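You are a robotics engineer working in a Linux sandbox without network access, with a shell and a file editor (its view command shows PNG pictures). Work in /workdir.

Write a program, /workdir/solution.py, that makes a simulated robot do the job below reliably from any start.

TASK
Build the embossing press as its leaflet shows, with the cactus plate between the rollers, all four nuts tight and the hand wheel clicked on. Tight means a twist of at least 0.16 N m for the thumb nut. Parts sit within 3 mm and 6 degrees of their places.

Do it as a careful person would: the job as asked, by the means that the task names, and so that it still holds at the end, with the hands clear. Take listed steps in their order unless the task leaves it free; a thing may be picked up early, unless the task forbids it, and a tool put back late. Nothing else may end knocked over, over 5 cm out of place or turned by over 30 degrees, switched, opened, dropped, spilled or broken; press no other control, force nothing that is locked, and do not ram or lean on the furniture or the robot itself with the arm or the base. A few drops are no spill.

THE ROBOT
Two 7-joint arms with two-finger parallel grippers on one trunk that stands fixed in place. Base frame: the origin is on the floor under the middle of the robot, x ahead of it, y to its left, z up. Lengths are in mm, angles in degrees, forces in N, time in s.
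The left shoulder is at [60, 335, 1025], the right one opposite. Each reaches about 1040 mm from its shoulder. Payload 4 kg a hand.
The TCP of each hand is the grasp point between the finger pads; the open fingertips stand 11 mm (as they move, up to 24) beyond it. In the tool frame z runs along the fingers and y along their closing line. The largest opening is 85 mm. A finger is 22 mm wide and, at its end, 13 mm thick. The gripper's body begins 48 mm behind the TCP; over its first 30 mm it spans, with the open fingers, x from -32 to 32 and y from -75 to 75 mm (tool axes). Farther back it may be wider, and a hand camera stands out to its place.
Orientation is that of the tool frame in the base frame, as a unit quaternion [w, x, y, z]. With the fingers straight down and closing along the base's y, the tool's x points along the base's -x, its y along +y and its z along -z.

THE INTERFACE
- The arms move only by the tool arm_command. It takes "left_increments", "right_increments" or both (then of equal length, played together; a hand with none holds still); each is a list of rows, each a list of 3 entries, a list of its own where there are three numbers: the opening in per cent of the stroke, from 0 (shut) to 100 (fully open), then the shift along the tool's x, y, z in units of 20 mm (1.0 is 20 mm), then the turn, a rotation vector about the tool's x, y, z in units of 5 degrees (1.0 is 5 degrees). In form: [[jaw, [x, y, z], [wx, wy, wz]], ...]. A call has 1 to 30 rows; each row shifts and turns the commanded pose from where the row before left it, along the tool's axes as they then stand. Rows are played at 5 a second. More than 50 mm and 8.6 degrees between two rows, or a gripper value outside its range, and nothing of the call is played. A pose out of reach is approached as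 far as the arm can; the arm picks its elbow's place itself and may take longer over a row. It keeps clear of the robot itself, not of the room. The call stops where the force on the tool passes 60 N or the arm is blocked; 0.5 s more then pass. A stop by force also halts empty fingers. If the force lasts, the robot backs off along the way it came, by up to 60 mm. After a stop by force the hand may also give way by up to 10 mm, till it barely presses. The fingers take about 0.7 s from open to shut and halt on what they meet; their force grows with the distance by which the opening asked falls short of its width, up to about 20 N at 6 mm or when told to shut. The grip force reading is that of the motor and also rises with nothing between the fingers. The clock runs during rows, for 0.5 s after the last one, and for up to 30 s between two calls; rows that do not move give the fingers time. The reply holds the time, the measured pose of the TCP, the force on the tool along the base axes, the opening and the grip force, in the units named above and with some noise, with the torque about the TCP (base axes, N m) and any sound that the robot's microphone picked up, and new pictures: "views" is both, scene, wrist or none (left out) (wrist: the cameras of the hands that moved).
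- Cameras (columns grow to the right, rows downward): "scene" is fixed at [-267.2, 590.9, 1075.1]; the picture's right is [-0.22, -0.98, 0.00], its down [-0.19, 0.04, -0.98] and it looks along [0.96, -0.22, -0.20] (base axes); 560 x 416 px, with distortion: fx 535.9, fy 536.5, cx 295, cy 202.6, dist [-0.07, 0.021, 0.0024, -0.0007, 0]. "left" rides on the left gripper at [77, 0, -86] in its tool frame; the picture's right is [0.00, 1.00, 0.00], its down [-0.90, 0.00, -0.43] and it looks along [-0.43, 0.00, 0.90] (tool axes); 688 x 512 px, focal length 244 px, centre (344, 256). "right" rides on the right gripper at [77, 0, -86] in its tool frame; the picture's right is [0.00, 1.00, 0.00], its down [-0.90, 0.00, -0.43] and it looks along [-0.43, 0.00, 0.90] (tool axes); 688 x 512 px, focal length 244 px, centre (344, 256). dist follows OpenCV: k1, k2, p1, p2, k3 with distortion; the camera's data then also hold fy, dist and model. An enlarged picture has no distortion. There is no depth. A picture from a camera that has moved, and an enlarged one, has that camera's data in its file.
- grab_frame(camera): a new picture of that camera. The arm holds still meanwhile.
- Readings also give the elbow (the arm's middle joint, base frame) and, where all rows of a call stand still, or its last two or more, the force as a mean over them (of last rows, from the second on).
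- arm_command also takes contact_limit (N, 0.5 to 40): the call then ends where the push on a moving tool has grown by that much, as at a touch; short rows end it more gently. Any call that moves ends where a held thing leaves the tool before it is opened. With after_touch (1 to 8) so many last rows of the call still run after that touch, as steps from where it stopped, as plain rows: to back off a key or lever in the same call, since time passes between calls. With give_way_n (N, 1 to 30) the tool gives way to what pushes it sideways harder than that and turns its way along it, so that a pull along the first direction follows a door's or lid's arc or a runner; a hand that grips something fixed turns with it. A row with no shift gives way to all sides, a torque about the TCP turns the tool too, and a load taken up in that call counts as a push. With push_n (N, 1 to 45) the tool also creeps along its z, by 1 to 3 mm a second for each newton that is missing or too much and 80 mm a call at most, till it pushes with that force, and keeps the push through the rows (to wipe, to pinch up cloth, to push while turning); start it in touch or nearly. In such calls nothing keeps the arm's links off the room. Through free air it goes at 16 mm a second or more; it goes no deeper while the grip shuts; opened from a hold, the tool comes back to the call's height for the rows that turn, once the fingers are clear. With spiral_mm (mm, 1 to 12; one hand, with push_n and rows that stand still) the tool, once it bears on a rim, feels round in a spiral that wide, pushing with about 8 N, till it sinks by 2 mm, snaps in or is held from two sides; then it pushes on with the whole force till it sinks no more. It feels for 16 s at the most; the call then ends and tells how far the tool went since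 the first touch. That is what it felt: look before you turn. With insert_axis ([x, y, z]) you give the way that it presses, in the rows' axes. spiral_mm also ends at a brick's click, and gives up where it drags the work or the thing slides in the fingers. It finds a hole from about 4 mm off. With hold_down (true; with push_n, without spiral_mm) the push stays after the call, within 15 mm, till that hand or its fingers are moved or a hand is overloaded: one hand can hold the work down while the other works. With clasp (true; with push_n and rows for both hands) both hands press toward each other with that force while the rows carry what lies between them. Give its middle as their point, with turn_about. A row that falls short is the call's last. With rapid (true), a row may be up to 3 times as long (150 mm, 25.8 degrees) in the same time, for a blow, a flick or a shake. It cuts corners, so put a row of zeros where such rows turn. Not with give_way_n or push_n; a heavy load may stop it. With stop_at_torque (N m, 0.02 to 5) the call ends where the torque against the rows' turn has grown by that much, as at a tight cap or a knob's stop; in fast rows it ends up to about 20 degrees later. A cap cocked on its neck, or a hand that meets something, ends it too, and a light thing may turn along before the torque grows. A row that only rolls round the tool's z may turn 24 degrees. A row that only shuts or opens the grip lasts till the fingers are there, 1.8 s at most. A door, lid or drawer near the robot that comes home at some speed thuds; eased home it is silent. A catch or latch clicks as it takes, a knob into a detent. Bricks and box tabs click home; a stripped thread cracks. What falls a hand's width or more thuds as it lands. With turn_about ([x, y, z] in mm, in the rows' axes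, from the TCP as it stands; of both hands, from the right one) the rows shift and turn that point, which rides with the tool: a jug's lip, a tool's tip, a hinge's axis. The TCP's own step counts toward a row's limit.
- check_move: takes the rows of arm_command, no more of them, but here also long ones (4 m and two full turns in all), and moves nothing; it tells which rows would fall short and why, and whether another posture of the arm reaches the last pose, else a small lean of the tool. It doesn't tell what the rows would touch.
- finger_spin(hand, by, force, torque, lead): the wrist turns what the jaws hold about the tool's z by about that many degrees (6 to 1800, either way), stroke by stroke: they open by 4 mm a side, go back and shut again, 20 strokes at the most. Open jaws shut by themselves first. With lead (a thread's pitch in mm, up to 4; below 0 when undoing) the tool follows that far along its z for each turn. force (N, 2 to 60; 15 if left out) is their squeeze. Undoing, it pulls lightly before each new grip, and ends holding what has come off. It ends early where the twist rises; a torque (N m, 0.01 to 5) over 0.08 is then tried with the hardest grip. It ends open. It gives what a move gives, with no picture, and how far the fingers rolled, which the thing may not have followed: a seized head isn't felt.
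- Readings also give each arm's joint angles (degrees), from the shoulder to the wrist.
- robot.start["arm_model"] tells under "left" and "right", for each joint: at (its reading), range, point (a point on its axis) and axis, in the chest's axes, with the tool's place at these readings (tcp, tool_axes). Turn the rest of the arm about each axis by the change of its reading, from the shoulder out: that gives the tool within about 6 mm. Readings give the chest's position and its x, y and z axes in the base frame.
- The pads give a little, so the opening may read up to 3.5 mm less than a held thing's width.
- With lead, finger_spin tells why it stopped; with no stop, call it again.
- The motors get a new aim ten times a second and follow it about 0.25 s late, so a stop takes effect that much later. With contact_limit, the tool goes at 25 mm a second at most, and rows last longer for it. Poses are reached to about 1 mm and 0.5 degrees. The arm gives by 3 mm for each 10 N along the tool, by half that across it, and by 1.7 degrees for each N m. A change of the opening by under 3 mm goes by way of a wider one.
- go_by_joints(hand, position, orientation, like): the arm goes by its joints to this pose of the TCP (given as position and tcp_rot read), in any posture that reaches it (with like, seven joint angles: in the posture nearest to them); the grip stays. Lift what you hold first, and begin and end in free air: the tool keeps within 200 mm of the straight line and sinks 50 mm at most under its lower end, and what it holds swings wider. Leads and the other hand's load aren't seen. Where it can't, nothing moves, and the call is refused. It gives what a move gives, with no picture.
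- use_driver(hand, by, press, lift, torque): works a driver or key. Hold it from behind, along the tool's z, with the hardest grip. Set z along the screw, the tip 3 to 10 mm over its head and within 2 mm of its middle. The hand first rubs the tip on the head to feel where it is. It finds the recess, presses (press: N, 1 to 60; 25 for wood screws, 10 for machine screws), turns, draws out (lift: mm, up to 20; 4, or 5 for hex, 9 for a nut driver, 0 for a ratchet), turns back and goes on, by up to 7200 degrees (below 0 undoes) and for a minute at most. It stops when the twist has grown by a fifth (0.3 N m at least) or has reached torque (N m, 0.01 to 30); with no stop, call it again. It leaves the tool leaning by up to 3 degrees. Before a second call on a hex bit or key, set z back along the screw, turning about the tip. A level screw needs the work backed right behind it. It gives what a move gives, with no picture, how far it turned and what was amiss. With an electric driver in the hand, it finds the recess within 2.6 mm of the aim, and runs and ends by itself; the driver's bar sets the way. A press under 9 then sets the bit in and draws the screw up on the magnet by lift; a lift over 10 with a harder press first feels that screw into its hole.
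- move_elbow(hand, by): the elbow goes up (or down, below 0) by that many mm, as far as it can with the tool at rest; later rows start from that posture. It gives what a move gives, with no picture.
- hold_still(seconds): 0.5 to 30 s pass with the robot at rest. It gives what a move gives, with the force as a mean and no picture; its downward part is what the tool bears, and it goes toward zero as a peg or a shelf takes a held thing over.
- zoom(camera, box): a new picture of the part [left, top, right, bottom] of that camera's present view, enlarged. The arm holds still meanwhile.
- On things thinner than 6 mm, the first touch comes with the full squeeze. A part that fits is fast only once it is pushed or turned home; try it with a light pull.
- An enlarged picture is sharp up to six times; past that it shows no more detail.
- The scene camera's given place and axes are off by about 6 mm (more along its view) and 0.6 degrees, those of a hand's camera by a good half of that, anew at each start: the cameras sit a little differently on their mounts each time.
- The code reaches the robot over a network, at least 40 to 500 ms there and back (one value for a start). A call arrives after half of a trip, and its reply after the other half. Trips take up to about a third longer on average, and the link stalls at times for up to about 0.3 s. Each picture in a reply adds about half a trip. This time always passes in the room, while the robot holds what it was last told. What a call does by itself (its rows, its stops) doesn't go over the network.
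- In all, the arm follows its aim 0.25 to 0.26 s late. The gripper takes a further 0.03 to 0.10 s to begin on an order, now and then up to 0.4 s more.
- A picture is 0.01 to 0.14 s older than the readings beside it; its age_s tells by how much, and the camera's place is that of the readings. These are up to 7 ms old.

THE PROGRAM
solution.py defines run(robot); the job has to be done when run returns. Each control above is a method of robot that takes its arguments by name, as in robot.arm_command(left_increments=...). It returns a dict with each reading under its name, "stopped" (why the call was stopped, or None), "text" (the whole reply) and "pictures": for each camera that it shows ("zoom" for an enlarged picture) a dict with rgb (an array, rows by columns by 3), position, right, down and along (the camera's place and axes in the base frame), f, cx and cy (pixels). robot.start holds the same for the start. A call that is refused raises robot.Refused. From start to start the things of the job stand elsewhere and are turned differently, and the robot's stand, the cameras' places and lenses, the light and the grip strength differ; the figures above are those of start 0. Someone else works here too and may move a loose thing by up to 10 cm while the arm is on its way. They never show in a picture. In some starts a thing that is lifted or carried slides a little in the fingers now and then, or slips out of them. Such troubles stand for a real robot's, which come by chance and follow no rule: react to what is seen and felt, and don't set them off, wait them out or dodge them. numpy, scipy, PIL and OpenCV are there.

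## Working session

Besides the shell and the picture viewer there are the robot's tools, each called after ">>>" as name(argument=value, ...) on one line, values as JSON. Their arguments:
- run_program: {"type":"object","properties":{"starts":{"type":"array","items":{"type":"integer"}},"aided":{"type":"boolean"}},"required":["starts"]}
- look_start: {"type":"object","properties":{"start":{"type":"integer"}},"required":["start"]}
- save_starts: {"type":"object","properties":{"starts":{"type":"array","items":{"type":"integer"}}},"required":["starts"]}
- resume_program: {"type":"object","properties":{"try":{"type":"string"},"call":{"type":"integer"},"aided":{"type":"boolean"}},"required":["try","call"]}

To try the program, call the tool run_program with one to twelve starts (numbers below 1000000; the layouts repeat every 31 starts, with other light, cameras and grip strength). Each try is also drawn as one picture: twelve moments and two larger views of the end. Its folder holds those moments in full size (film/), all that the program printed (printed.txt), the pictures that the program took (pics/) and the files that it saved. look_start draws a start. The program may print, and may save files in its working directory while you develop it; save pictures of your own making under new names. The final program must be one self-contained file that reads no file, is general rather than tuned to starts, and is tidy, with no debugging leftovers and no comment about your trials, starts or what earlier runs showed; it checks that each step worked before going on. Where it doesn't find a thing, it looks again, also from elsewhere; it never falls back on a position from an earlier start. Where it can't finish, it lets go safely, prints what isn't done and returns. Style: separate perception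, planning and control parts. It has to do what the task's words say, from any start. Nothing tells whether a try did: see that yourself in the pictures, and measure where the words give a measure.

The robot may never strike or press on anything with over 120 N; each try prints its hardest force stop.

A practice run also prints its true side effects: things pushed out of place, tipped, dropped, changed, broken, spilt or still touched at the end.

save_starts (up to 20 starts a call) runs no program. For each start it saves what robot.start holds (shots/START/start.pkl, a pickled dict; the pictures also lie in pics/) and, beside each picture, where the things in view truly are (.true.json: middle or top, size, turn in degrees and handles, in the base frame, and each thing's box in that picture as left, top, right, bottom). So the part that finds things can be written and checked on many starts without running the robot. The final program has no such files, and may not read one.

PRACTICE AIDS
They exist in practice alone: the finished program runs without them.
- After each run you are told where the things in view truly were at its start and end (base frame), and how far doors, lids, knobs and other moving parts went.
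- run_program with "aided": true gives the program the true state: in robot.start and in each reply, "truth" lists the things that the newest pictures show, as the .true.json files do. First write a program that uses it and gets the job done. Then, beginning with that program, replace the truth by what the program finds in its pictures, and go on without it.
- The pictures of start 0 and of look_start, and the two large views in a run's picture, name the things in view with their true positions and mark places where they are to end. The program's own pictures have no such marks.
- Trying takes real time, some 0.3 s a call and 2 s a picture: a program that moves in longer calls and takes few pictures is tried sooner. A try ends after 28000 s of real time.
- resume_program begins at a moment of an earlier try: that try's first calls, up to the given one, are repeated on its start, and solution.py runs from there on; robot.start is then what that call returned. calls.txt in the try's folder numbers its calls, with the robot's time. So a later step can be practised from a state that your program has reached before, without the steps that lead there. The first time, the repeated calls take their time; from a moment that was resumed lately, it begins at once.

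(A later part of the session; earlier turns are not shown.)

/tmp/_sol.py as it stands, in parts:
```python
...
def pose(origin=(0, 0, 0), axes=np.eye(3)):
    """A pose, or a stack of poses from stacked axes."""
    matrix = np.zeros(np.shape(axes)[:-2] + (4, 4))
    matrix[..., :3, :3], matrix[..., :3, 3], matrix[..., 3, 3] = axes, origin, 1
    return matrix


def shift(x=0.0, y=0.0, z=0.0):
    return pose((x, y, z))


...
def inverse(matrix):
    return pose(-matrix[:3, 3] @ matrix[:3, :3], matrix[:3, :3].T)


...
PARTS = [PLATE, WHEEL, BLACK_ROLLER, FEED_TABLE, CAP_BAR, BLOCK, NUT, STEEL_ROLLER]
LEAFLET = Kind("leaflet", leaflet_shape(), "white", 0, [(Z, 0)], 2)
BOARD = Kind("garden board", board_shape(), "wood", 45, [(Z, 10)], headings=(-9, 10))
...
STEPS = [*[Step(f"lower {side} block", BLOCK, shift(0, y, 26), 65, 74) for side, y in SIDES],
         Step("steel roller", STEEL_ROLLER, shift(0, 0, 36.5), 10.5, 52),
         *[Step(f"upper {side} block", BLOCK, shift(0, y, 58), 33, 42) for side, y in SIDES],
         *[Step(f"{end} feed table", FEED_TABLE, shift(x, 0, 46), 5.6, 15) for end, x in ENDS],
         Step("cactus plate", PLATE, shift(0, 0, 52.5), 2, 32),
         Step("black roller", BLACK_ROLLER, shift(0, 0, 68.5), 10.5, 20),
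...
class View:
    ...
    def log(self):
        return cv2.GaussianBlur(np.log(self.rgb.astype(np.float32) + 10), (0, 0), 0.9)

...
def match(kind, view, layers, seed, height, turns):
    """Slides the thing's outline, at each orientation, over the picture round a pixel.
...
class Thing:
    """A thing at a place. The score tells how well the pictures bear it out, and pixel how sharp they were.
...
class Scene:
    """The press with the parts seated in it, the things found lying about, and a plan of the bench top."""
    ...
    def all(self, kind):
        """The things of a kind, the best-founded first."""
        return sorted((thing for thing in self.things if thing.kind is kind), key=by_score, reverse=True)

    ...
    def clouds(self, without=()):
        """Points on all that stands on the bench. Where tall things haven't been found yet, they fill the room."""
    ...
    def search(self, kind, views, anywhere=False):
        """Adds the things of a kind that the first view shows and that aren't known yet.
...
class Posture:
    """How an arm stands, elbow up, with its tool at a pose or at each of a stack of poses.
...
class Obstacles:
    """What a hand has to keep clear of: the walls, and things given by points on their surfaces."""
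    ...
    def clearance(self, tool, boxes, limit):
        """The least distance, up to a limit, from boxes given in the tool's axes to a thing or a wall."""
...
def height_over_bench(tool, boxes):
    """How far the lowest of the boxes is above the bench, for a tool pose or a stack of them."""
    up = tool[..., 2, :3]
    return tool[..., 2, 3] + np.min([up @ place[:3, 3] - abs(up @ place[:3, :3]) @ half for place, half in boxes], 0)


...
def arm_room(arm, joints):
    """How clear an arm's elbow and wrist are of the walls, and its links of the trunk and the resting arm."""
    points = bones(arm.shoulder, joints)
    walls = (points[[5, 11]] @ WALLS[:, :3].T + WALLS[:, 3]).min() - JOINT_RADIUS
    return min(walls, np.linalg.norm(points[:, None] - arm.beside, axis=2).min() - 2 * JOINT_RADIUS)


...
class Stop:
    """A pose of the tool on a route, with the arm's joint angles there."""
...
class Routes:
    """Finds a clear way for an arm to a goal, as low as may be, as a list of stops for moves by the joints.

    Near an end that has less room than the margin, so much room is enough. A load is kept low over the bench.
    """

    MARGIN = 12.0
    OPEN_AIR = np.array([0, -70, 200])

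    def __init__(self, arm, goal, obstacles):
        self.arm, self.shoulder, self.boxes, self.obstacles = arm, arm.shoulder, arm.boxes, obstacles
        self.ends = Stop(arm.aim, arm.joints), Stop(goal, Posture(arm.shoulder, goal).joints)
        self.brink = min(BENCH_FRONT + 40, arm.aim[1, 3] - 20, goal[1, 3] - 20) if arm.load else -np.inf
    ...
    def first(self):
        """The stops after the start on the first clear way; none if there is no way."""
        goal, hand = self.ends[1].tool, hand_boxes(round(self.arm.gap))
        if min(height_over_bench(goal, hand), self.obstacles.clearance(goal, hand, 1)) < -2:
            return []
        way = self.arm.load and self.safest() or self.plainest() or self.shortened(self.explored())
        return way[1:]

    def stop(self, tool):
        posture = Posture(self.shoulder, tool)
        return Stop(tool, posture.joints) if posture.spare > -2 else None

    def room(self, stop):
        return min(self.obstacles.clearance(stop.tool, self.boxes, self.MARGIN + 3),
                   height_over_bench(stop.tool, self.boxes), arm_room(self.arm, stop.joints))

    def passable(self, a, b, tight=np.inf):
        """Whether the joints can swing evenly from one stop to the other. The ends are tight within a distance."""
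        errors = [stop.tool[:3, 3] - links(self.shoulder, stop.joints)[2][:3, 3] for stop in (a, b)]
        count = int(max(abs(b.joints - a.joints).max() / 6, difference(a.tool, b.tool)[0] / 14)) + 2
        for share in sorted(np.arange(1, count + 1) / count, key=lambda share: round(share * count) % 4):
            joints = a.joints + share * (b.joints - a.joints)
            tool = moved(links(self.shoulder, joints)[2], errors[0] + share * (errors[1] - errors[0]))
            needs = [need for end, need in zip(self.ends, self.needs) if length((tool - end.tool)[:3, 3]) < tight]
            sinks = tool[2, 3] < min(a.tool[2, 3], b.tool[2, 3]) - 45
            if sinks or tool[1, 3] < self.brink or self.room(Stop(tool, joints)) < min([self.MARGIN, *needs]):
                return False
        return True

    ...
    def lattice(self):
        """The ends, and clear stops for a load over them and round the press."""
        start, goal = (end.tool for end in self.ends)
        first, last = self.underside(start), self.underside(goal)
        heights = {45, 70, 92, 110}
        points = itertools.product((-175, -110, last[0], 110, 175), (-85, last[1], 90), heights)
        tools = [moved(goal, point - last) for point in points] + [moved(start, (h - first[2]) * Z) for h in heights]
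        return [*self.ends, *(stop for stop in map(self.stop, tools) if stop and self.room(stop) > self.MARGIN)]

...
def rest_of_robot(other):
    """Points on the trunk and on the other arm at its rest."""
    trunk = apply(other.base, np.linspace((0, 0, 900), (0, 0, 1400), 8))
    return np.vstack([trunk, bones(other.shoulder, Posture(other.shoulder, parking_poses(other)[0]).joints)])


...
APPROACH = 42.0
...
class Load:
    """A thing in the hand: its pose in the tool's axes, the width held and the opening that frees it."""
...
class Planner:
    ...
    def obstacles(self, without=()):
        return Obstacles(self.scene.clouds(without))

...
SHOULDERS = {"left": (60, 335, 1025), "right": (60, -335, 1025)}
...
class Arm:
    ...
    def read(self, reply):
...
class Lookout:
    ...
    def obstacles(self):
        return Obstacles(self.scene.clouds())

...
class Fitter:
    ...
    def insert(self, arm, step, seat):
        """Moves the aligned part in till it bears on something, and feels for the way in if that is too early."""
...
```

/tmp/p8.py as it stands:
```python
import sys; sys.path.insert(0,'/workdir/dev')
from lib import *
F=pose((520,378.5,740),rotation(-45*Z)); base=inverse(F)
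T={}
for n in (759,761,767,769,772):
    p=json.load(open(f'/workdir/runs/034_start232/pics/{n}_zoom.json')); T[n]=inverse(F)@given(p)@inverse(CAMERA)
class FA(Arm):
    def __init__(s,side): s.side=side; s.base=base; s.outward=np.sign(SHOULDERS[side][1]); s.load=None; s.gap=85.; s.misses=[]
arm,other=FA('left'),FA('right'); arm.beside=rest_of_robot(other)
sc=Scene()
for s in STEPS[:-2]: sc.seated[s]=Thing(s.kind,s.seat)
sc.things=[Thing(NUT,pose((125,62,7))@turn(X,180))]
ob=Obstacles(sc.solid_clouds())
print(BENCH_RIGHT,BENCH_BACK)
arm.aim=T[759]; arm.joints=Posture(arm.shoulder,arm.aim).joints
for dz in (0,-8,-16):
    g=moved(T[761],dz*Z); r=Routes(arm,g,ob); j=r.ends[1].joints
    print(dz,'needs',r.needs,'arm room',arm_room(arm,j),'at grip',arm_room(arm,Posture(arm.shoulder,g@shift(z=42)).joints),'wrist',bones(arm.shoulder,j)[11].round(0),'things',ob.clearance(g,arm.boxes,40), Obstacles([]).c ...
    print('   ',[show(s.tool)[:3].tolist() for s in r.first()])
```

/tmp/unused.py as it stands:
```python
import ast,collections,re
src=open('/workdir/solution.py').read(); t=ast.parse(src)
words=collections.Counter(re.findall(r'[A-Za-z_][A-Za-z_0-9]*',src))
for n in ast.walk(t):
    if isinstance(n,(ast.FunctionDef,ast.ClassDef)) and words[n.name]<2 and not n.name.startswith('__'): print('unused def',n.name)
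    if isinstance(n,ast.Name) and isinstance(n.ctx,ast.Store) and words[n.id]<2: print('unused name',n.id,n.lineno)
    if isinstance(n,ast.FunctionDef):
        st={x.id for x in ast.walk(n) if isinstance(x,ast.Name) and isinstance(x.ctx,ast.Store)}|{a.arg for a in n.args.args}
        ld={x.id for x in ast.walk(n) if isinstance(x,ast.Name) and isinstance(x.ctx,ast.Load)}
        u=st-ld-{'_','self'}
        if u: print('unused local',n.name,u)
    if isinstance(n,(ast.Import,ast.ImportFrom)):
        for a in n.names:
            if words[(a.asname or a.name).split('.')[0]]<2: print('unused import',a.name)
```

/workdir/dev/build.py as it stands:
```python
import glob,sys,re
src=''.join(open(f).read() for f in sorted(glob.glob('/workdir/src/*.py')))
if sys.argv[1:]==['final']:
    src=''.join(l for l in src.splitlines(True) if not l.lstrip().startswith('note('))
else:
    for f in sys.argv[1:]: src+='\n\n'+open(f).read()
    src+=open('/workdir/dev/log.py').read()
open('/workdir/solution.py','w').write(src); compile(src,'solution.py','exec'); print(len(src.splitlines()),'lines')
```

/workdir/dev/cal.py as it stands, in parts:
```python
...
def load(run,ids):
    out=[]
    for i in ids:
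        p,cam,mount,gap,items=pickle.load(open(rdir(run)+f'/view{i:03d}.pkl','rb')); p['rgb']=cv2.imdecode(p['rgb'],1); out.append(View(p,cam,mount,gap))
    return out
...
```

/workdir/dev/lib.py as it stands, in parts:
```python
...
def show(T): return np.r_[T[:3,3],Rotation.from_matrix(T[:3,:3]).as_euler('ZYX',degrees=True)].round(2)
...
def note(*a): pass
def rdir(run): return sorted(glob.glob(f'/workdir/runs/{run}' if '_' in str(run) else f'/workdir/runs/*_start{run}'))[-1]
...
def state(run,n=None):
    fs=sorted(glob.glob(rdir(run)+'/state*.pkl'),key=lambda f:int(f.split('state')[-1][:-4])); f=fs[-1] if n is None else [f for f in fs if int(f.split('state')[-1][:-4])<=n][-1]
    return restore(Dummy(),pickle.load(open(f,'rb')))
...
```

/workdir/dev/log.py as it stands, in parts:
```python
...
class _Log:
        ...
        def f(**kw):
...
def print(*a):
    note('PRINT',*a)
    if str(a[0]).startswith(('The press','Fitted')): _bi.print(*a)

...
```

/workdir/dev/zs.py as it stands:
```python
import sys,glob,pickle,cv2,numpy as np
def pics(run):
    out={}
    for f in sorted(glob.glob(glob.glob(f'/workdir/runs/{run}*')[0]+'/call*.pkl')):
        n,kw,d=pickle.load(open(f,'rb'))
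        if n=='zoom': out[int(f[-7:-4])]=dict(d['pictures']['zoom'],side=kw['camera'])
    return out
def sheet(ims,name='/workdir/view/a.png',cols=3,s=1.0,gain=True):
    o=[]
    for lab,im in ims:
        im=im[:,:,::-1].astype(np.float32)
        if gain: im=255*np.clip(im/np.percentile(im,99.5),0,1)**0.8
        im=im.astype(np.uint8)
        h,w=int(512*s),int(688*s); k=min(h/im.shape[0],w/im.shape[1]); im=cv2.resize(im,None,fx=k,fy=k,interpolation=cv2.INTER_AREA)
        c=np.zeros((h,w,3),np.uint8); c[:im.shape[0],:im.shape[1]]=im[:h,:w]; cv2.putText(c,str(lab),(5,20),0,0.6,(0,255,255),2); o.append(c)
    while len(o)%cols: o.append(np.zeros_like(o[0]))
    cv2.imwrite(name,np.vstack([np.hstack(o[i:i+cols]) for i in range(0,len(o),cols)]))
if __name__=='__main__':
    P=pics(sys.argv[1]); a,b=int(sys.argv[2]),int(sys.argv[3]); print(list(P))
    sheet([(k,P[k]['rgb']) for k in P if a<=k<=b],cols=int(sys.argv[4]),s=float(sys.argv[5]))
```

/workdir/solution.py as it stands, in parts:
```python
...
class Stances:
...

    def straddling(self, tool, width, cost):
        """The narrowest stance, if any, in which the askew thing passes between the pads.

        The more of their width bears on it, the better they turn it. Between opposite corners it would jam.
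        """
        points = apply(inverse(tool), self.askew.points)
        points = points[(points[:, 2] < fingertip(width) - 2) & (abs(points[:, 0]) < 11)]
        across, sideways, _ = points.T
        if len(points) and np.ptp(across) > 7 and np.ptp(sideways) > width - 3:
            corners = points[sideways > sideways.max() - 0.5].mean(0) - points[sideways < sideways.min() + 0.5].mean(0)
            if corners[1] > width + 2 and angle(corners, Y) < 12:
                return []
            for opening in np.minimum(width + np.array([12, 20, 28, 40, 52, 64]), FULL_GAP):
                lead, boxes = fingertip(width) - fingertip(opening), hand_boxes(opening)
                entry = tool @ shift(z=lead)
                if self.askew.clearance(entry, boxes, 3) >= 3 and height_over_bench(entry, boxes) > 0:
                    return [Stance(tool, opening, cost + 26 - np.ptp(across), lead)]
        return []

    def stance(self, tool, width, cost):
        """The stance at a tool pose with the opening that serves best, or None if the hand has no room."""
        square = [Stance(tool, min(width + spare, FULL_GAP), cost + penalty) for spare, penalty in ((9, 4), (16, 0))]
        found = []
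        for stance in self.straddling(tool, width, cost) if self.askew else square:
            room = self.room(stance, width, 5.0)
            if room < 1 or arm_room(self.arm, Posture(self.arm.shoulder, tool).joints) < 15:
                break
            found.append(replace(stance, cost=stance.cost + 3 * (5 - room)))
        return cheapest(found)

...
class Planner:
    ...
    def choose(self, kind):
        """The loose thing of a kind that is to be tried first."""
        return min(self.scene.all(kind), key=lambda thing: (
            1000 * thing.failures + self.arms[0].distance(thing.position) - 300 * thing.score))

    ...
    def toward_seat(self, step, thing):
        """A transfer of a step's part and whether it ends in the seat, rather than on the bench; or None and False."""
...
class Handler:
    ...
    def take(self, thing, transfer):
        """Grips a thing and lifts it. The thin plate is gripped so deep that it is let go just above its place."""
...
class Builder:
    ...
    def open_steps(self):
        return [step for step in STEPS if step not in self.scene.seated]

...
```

```bash
cd /workdir; export OMP_NUM_THREADS=1 OPENBLAS_NUM_THREADS=1; nproc; cp -r src /tmp/src_034; cat > /tmp/e6.py <<'EOF'
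import sys
sys.path.insert(0,'/workdir/dev'); from ed import *
sub(P,'''    Near an end that has less room than the margin, so much room is enough. A load is kept low over the bench.
''','''    Near an end that has less room of one kind than the margin, so much of that kind is enough. A load is kept
    low over the bench.
''')
sub(P,'''        return min(self.obstacles.clearance(stop.tool, self.boxes, self.MARGIN + 3),
                   height_over_bench(stop.tool, self.boxes), arm_room(self.arm, stop.joints))
''','''        """The three kinds of room at a stop: of the hand from things and from the bench, and of the arm."""
        return np.array([self.obstacles.clearance(stop.tool, self.boxes, self.MARGIN + 3),
                         height_over_bench(stop.tool, self.boxes), arm_room(self.arm, stop.joints)])
''')
sub(P,'''            sinks = tool[2, 3] < min(a.tool[2, 3], b.tool[2, 3]) - 45
            if sinks or tool[1, 3] < self.brink or self.room(Stop(tool, joints)) < min([self.MARGIN, *needs]):
''','''            enough = functools.reduce(np.minimum, needs, self.MARGIN)
            sinks = tool[2, 3] < min(a.tool[2, 3], b.tool[2, 3]) - 45
            if sinks or tool[1, 3] < self.brink or any(self.room(Stop(tool, joints)) < enough):
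''')
sub(P,"if stop and self.room(stop) > self.MARGIN)]","if stop and all(self.room(stop) > self.MARGIN))]")
EOF
python3 /tmp/e6.py; python3 /tmp/p8.py
cat > /tmp/reg.py <<'EOF'
import sys,re; sys.path.insert(0,'/workdir/dev')
from lib import *
from multiprocessing import Pool
K={k.name:k for k in PARTS+[LEAFLET,BOARD]}
def P(s):
    v=[float(x) for x in s.split()]; return pose(v[:3],Rotation.from_euler('ZYX',v[3:],degrees=True).as_matrix())
class Old(Routes):
    def room(s,stop): return np.full(3,Routes.room(s,stop).min())
class FA(Arm):
    def __init__(s,side,base): s.side=side; s.base=base; s.outward=np.sign(SHOULDERS[side][1]); s.load=None
def job(d):
    out=[]; L=open(d+'/log.txt').read().split('\n'); n=0; st=None; items=None; hold=None; last=None; hover=[]
    for i,l in enumerate(L):
        m=re.match(r'#(\d+) (\w+)',l)
        if m:
            n=int(m[1])
            if m[2]=='zoom': lastview=n
            else: last=n
        if l.startswith('STEP'):
            st=pickle.load(open(f'{d}/state{int(l.split()[-1]):03d}.pkl','rb')); name=' '.join(l.split()[1:-1]); skind=next(s.kind for s in STEPS if s.name==name)
        if l.startswith(('TRANSFER','STAGING')):
            br=re.findall(r'\[([^\]]*)\]',l); hold=inverse(P(br[0])); kind=skind if l[0]=='T' else next(k for k in PARTS if k.name in l)
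            side='left' if ' left ' in l else 'right'; a={x['side']:FA(x['side'],x['base']) for x in st['arms']}; arm=a[side]; arm.beside=rest_of_robot(a['left' if side=='right' else 'right'])
            for b in br[1:3]:
                t=P(b); hover.append((arm_room(arm,Posture(arm.shoulder,t).joints),arm_room(arm,Posture(arm.shoulder,t@shift(z=-APPROACH)).joints),kind.name,d[14:],n))
        if l.startswith('route') and st and '[' in l:
            nxt=next((x for x in L[i+1:i+12] if x.startswith('#')),'')
            m=re.search(r"go_by_joints \{'hand': '(\w+)'",nxt)
            if not m: continue
            side=m[1]; a={x['side']:FA(x['side'],x['base']) for x in st['arms']}; arm=a[side]
            if not next(x for x in st['arms'] if x['side']==side)['calibrated']: continue
            arm.beside=rest_of_robot(a['left' if side=='right' else 'right']); arm.sounds=''
            arm.read(pickle.load(open(f'{d}/call{last:03d}.pkl','rb'))[2]); arm.aim=arm.measured
            if 3<arm.gap<70 and hold is not None: arm.load=Load(kind,hold,arm.gap,arm.gap+9)
            sc=Scene(); sc.wood=st['wood']; sc.things=[Thing(K[k],p) for k,p in pickle.load(open(f'{d}/view{lastview:03d}.pkl','rb'))[4]]
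            ob=Obstacles(sc.clouds()); tools=[P(b) for b in re.findall(r'\[([^\]]*)\]',l)]
            new=Routes(arm,tools[-1],ob)
            if min(x.min() for x in new.needs)>=12: out.append(None); continue
            old=Old(arm,tools[-1],ob); way=[new.ends[0]]+[Stop(t,Posture(arm.shoulder,t).joints) for t in tools]
            ok=lambda r:any(all(r.passable(*leg,t) for leg in itertools.pairwise(way)) for t in (80,np.inf))
            if ok(new) or not ok(old): out.append(0); continue
            t=time.process_time(); f=new.first(); out.append((d[14:],n,len(tools),len(f),round(time.process_time()-t,1),np.round(new.needs).tolist(),arm.load and kind.name))
    return out,hover
ds=[d for d in sorted(glob.glob('/workdir/runs/03[0-3]_*')+glob.glob('/workdir/runs/02[89]_*')) if glob.glob(d+'/view*.pkl') and glob.glob(d+'/state*.pkl')]
with Pool(os.cpu_count()) as p: R=p.map(job,ds,1)
out=[o for r in R for o in r[0]]; H=[h for r in R for h in r[1]]
print(len(ds),'runs',len(out),'routes',sum(o==0 for o in out),'tight but unchanged')
for o in out:
    if o: print(o)
print(len(H),'stances; hover room <15:'); 
for h in sorted(H,key=lambda h:h[1])[:14]: print(round(h[0]),round(h[1]),*h[2:])
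EOF
time timeout 400 python3 /tmp/reg.py
```

```text
1
396.0 360.0
0 needs [array([ 13.5 ,  69.96, 120.54]), array([ 13.5 ,  47.16, -13.43])] arm room -11.927365977829027 at grip 12.653283434070318 wrist [ 342. -140.  251.] things 23.830468439625637 31.595679168639933
    [[123.15, 53.37, 115.57], [160.79, 28.95, 115.57], [160.79, 28.95, 65.57]]
-8 needs [array([ 13.5 ,  69.96, 120.54]), array([ 13.5 ,  39.16, -13.43])] arm room -11.9273659778288 at grip 12.653283434070431 wrist [ 342. -140.  243.] things 20.181845139922668 31.595679168639933
    [[120.0, -40.0, 142.57], [120.0, -40.0, 142.57], [160.79, 28.95, 57.57]]
-16 needs [array([ 13.5 ,  69.96, 120.54]), array([ 13.5 ,  31.16, -13.43])] arm room -11.927365977829027 at grip 12.653283434070374 wrist [ 342. -140.  235.] things 16.541100246446597 31.595679168639933
    [[120.0, -40.0, 134.57], [120.0, -40.0, 134.57], [160.79, 28.95, 49.57]]
63 runs 8255 routes 1432 tight but unchanged
('028_start161', 486, 3, 5, 11.4, [[14.0, 27.0, 153.0], [8.0, 6.0, 215.0]], 'hand wheel')
('028_start164', 451, 4, 3, 11.2, [[14.0, 27.0, 129.0], [8.0, 7.0, 215.0]], 'hand wheel')
('028_start165', 452, 3, 3, 12.1, [[14.0, 26.0, 155.0], [9.0, 7.0, 215.0]], 'hand wheel')
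('028_start171', 449, 6, 4, 3.7, [[14.0, 32.0, 80.0], [9.0, -5.0, 101.0]], 'hand wheel')
('028_start176', 544, 3, 3, 8.8, [[14.0, 31.0, 72.0], [9.0, 7.0, 215.0]], 'hand wheel')
('029_start160', 531, 3, 4, 1.8, [[14.0, 26.0, 140.0], [9.0, -4.0, 214.0]], 'hand wheel')
('029_start160', 556, 2, 6, 2.6, [[8.0, 27.0, 23.0], [12.0, 2.0, 164.0]], 'hand wheel')
('029_start168', 484, 4, 5, 3.2, [[14.0, 33.0, 45.0], [9.0, -5.0, 213.0]], 'hand wheel')
('029_start169', 656, 4, 3, 11.5, [[14.0, 26.0, 121.0], [9.0, 7.0, 215.0]], 'hand wheel')
('029_start173', 450, 4, 3, 10.8, [[14.0, 27.0, 140.0], [9.0, 6.0, 215.0]], 'hand wheel')
('029_start174', 505, 4, 5, 2.9, [[14.0, 32.0, 31.0], [9.0, -4.0, 100.0]], 'hand wheel')
('029_start177', 486, 4, 4, 1.0, [[1.0, 26.0, 119.0], [6.0, 102.0, 215.0]], 'thumb nut')
('029_start179', 543, 6, 7, 2.9, [[14.0, 32.0, 73.0], [8.0, -5.0, 101.0]], 'hand wheel')
('029_start180', 455, 2, 3, 0.9, [[13.0, 26.0, 27.0], [9.0, -0.0, 213.0]], 'hand wheel')
('030_start182', 479, 1, 2, 0.2, [[14.0, 26.0, 8.0], [14.0, 64.0, 124.0]], None)
('030_start186', 544, 3, 4, 9.8, [[14.0, 28.0, 157.0], [9.0, 7.0, 215.0]], 'hand wheel')
('030_start189', 180, 1, 3, 0.2, [[14.0, 41.0, 4.0], [14.0, 75.0, 189.0]], None)
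('030_start189', 505, 3, 4, 9.7, [[14.0, 27.0, 158.0], [8.0, 6.0, 210.0]], 'hand wheel')
('030_start194', 564, 4, 5, 3.3, [[14.0, 32.0, 22.0], [9.0, -4.0, 215.0]], 'hand wheel')
('030_start215', 260, 4, 3, 5.3, [[6.0, 28.0, 219.0], [14.0, 37.0, 12.0]], 'cactus plate')
('031_start192', 340, 1, 2, 0.1, [[14.0, 9.0, 42.0], [14.0, 184.0, 189.0]], None)
('031_start192', 805, 3, 5, 10.4, [[14.0, 27.0, 156.0], [9.0, 7.0, 206.0]], 'hand wheel')
('031_start196', 920, 3, 3, 7.6, [[14.0, 29.0, 215.0], [8.0, 7.0, 215.0]], 'hand wheel')
('031_start197', 906, 3, 4, 13.2, [[14.0, 25.0, 127.0], [8.0, 6.0, 215.0]], 'hand wheel')
('031_start198', 973, 4, 5, 8.9, [[14.0, 31.0, 137.0], [8.0, 7.0, 215.0]], 'hand wheel')
('031_start199', 660, 4, 5, 2.1, [[14.0, 32.0, 46.0], [8.0, -5.0, 214.0]], 'hand wheel')
('032_start205', 496, 4, 5, 2.6, [[14.0, 33.0, 31.0], [9.0, -5.0, 101.0]], 'hand wheel')
('032_start208', 526, 3, 3, 10.3, [[14.0, 26.0, 149.0], [8.0, 6.0, 215.0]], 'hand wheel')
('032_start210', 510, 6, 7, 3.5, [[14.0, 34.0, 76.0], [8.0, -5.0, 101.0]], 'hand wheel')
('032_start211', 565, 2, 3, 0.8, [[12.0, 26.0, 26.0], [11.0, -0.0, 213.0]], 'hand wheel')
('032_start214', 648, 5, 5, 1.6, [[14.0, 28.0, 118.0], [14.0, 29.0, 3.0]], 'thumb nut')
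('032_start217', 552, 3, 3, 12.5, [[14.0, 27.0, 158.0], [9.0, 7.0, 215.0]], 'hand wheel')
('033_start220', 200, 3, 5, 0.5, [[14.0, 62.0, 211.0], [14.0, 43.0, 10.0]], None)
('033_start222', 795, 3, 4, 2.5, [[14.0, 27.0, 141.0], [9.0, -5.0, 214.0]], 'hand wheel')
2926 stances; hover room <15:
17 -4 thumb nut 030_start182 462
17 -1 bearing block 031_start197 289
19 0 thumb nut 032_start204 572
16 1 bearing block 028_start176 99
20 1 bearing block 031_start197 357
20 2 bearing block 031_start197 314
16 3 cactus plate 031_start212 184
21 6 bearing block 032_start211 132
25 6 thumb nut 033_start245 708
25 6 thumb nut 030_start206 437
25 6 thumb nut 030_start215 553
25 6 thumb nut 032_start213 365
17 7 thumb nut 030_start182 462
26 7 thumb nut 030_start187 384
real	4m55.576s
user	9m19.239s
sys	0m4.175s
```

```bash
cd /workdir; export OMP_NUM_THREADS=1 OPENBLAS_NUM_THREADS=1; cat > /tmp/e7.py <<'EOF'
import sys
sys.path.insert(0,'/workdir/dev'); from ed import *
sub(R,'''    def straddling(self, tool, width, cost):''','''    def suits_arm(self, tool):
        """Whether the arm keeps off the walls and the rest of the robot at a tool pose and on the way in to it."""
        return all(arm_room(self.arm, Posture(self.arm.shoulder, tool @ shift(z=-back)).joints) > enough
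                   for back, enough in ((0, 15), (APPROACH, 0)))

    def straddling(self, tool, width, cost):''')
sub(R,"if room < 1 or arm_room(self.arm, Posture(self.arm.shoulder, tool).joints) < 15:","if room < 1 or not self.suits_arm(tool):")
EOF
python3 /tmp/e7.py; cat > /tmp/p9.py <<'EOF'
import sys,re; sys.path.insert(0,'/workdir/dev')
from lib import *
for run,n in (('030_start182',462),('031_start197',289),('032_start204',572),('033_start222',795),('032_start210',510)):
    b=state(run,n); st=b.open_steps()[0]
    v=pickle.load(open(max((f for f in glob.glob(rdir(run)+'/view*.pkl') if int(f.split('view')[-1][:-4])<=n+1),key=lambda f:int(f.split('view')[-1][:-4])),'rb'))
    thing=b.planner.choose(st.kind); t=time.process_time(); tr,to=b.planner.toward_seat(st,thing)
    print(run,st.name,show(thing.place),tr and (round(tr.cost),to,round(arm_room(tr.arm,Posture(tr.arm.shoulder,tr.take.tool@shift(z=-42)).joints))),round(time.process_time()-t,1))
EOF
timeout 200 python3 /tmp/p9.py; python3 dev/build.py final; python3 /tmp/unused.py; awk 'length>120{print FILENAME": "FNR}' solution.py; grep -c "note(\|show(" solution.py; diff /tmp/final_034.py solution.py; cp solution.py /tmp/final_035.py
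```

```text
030_start182 thumb nut 3 [176. -27.   7. -60.   0.   0.] (1, True, 154) 2.1
031_start197 upper front block [170.  -30.    9.5  30.    0.  -90. ] (69, False, 163) 5.2
032_start204 thumb nut 3 [-263.3   293.68    7.01  179.98    0.01    0.06] (12, False, 37) 4.5
033_start222 hand wheel [272.18  89.29  27.51  -8.73 -60.     0.1 ] (53, True, 66) 6.6
032_start210 hand wheel [258.5  153.96  31.01  -2.8   -0.    -0.08] (45, True, 74) 3.1
2935 lines
unused def run
0
1453c1453,1454
<     Near an end that has less room than the margin, so much room is enough. A load is kept low over the bench.
---
>     Near an end that has less room of one kind than the margin, so much of that kind is enough. A load is kept
>     low over the bench.
1478,1479c1479,1481
<         return min(self.obstacles.clearance(stop.tool, self.boxes, self.MARGIN + 3),
<                    height_over_bench(stop.tool, self.boxes), arm_room(self.arm, stop.joints))
---
>         """The three kinds of room at a stop: of the hand from things and from the bench, and of the arm."""
>         return np.array([self.obstacles.clearance(stop.tool, self.boxes, self.MARGIN + 3),
>                          height_over_bench(stop.tool, self.boxes), arm_room(self.arm, stop.joints)])
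1488a1491
>             enough = functools.reduce(np.minimum, needs, self.MARGIN)
1490c1493
<             if sinks or tool[1, 3] < self.brink or self.room(Stop(tool, joints)) < min([self.MARGIN, *needs]):
---
>             if sinks or tool[1, 3] < self.brink or any(self.room(Stop(tool, joints)) < enough):
1530c1533
<         return [*self.ends, *(stop for stop in map(self.stop, tools) if stop and self.room(stop) > self.MARGIN)]
---
>         return [*self.ends, *(stop for stop in map(self.stop, tools) if stop and all(self.room(stop) > self.MARGIN))]
1753a1757,1761
>     def suits_arm(self, tool):
>         """Whether the arm keeps off the walls and the rest of the robot at a tool pose and on the way in to it."""
>         return all(arm_room(self.arm, Posture(self.arm.shoulder, tool @ shift(z=-back)).joints) > enough
>                    for back, enough in ((0, 15), (APPROACH, 0)))
> 
1779c1787
<             if room < 1 or arm_room(self.arm, Posture(self.arm.shoulder, tool).joints) < 15:
---
>             if room < 1 or not self.suits_arm(tool):
```

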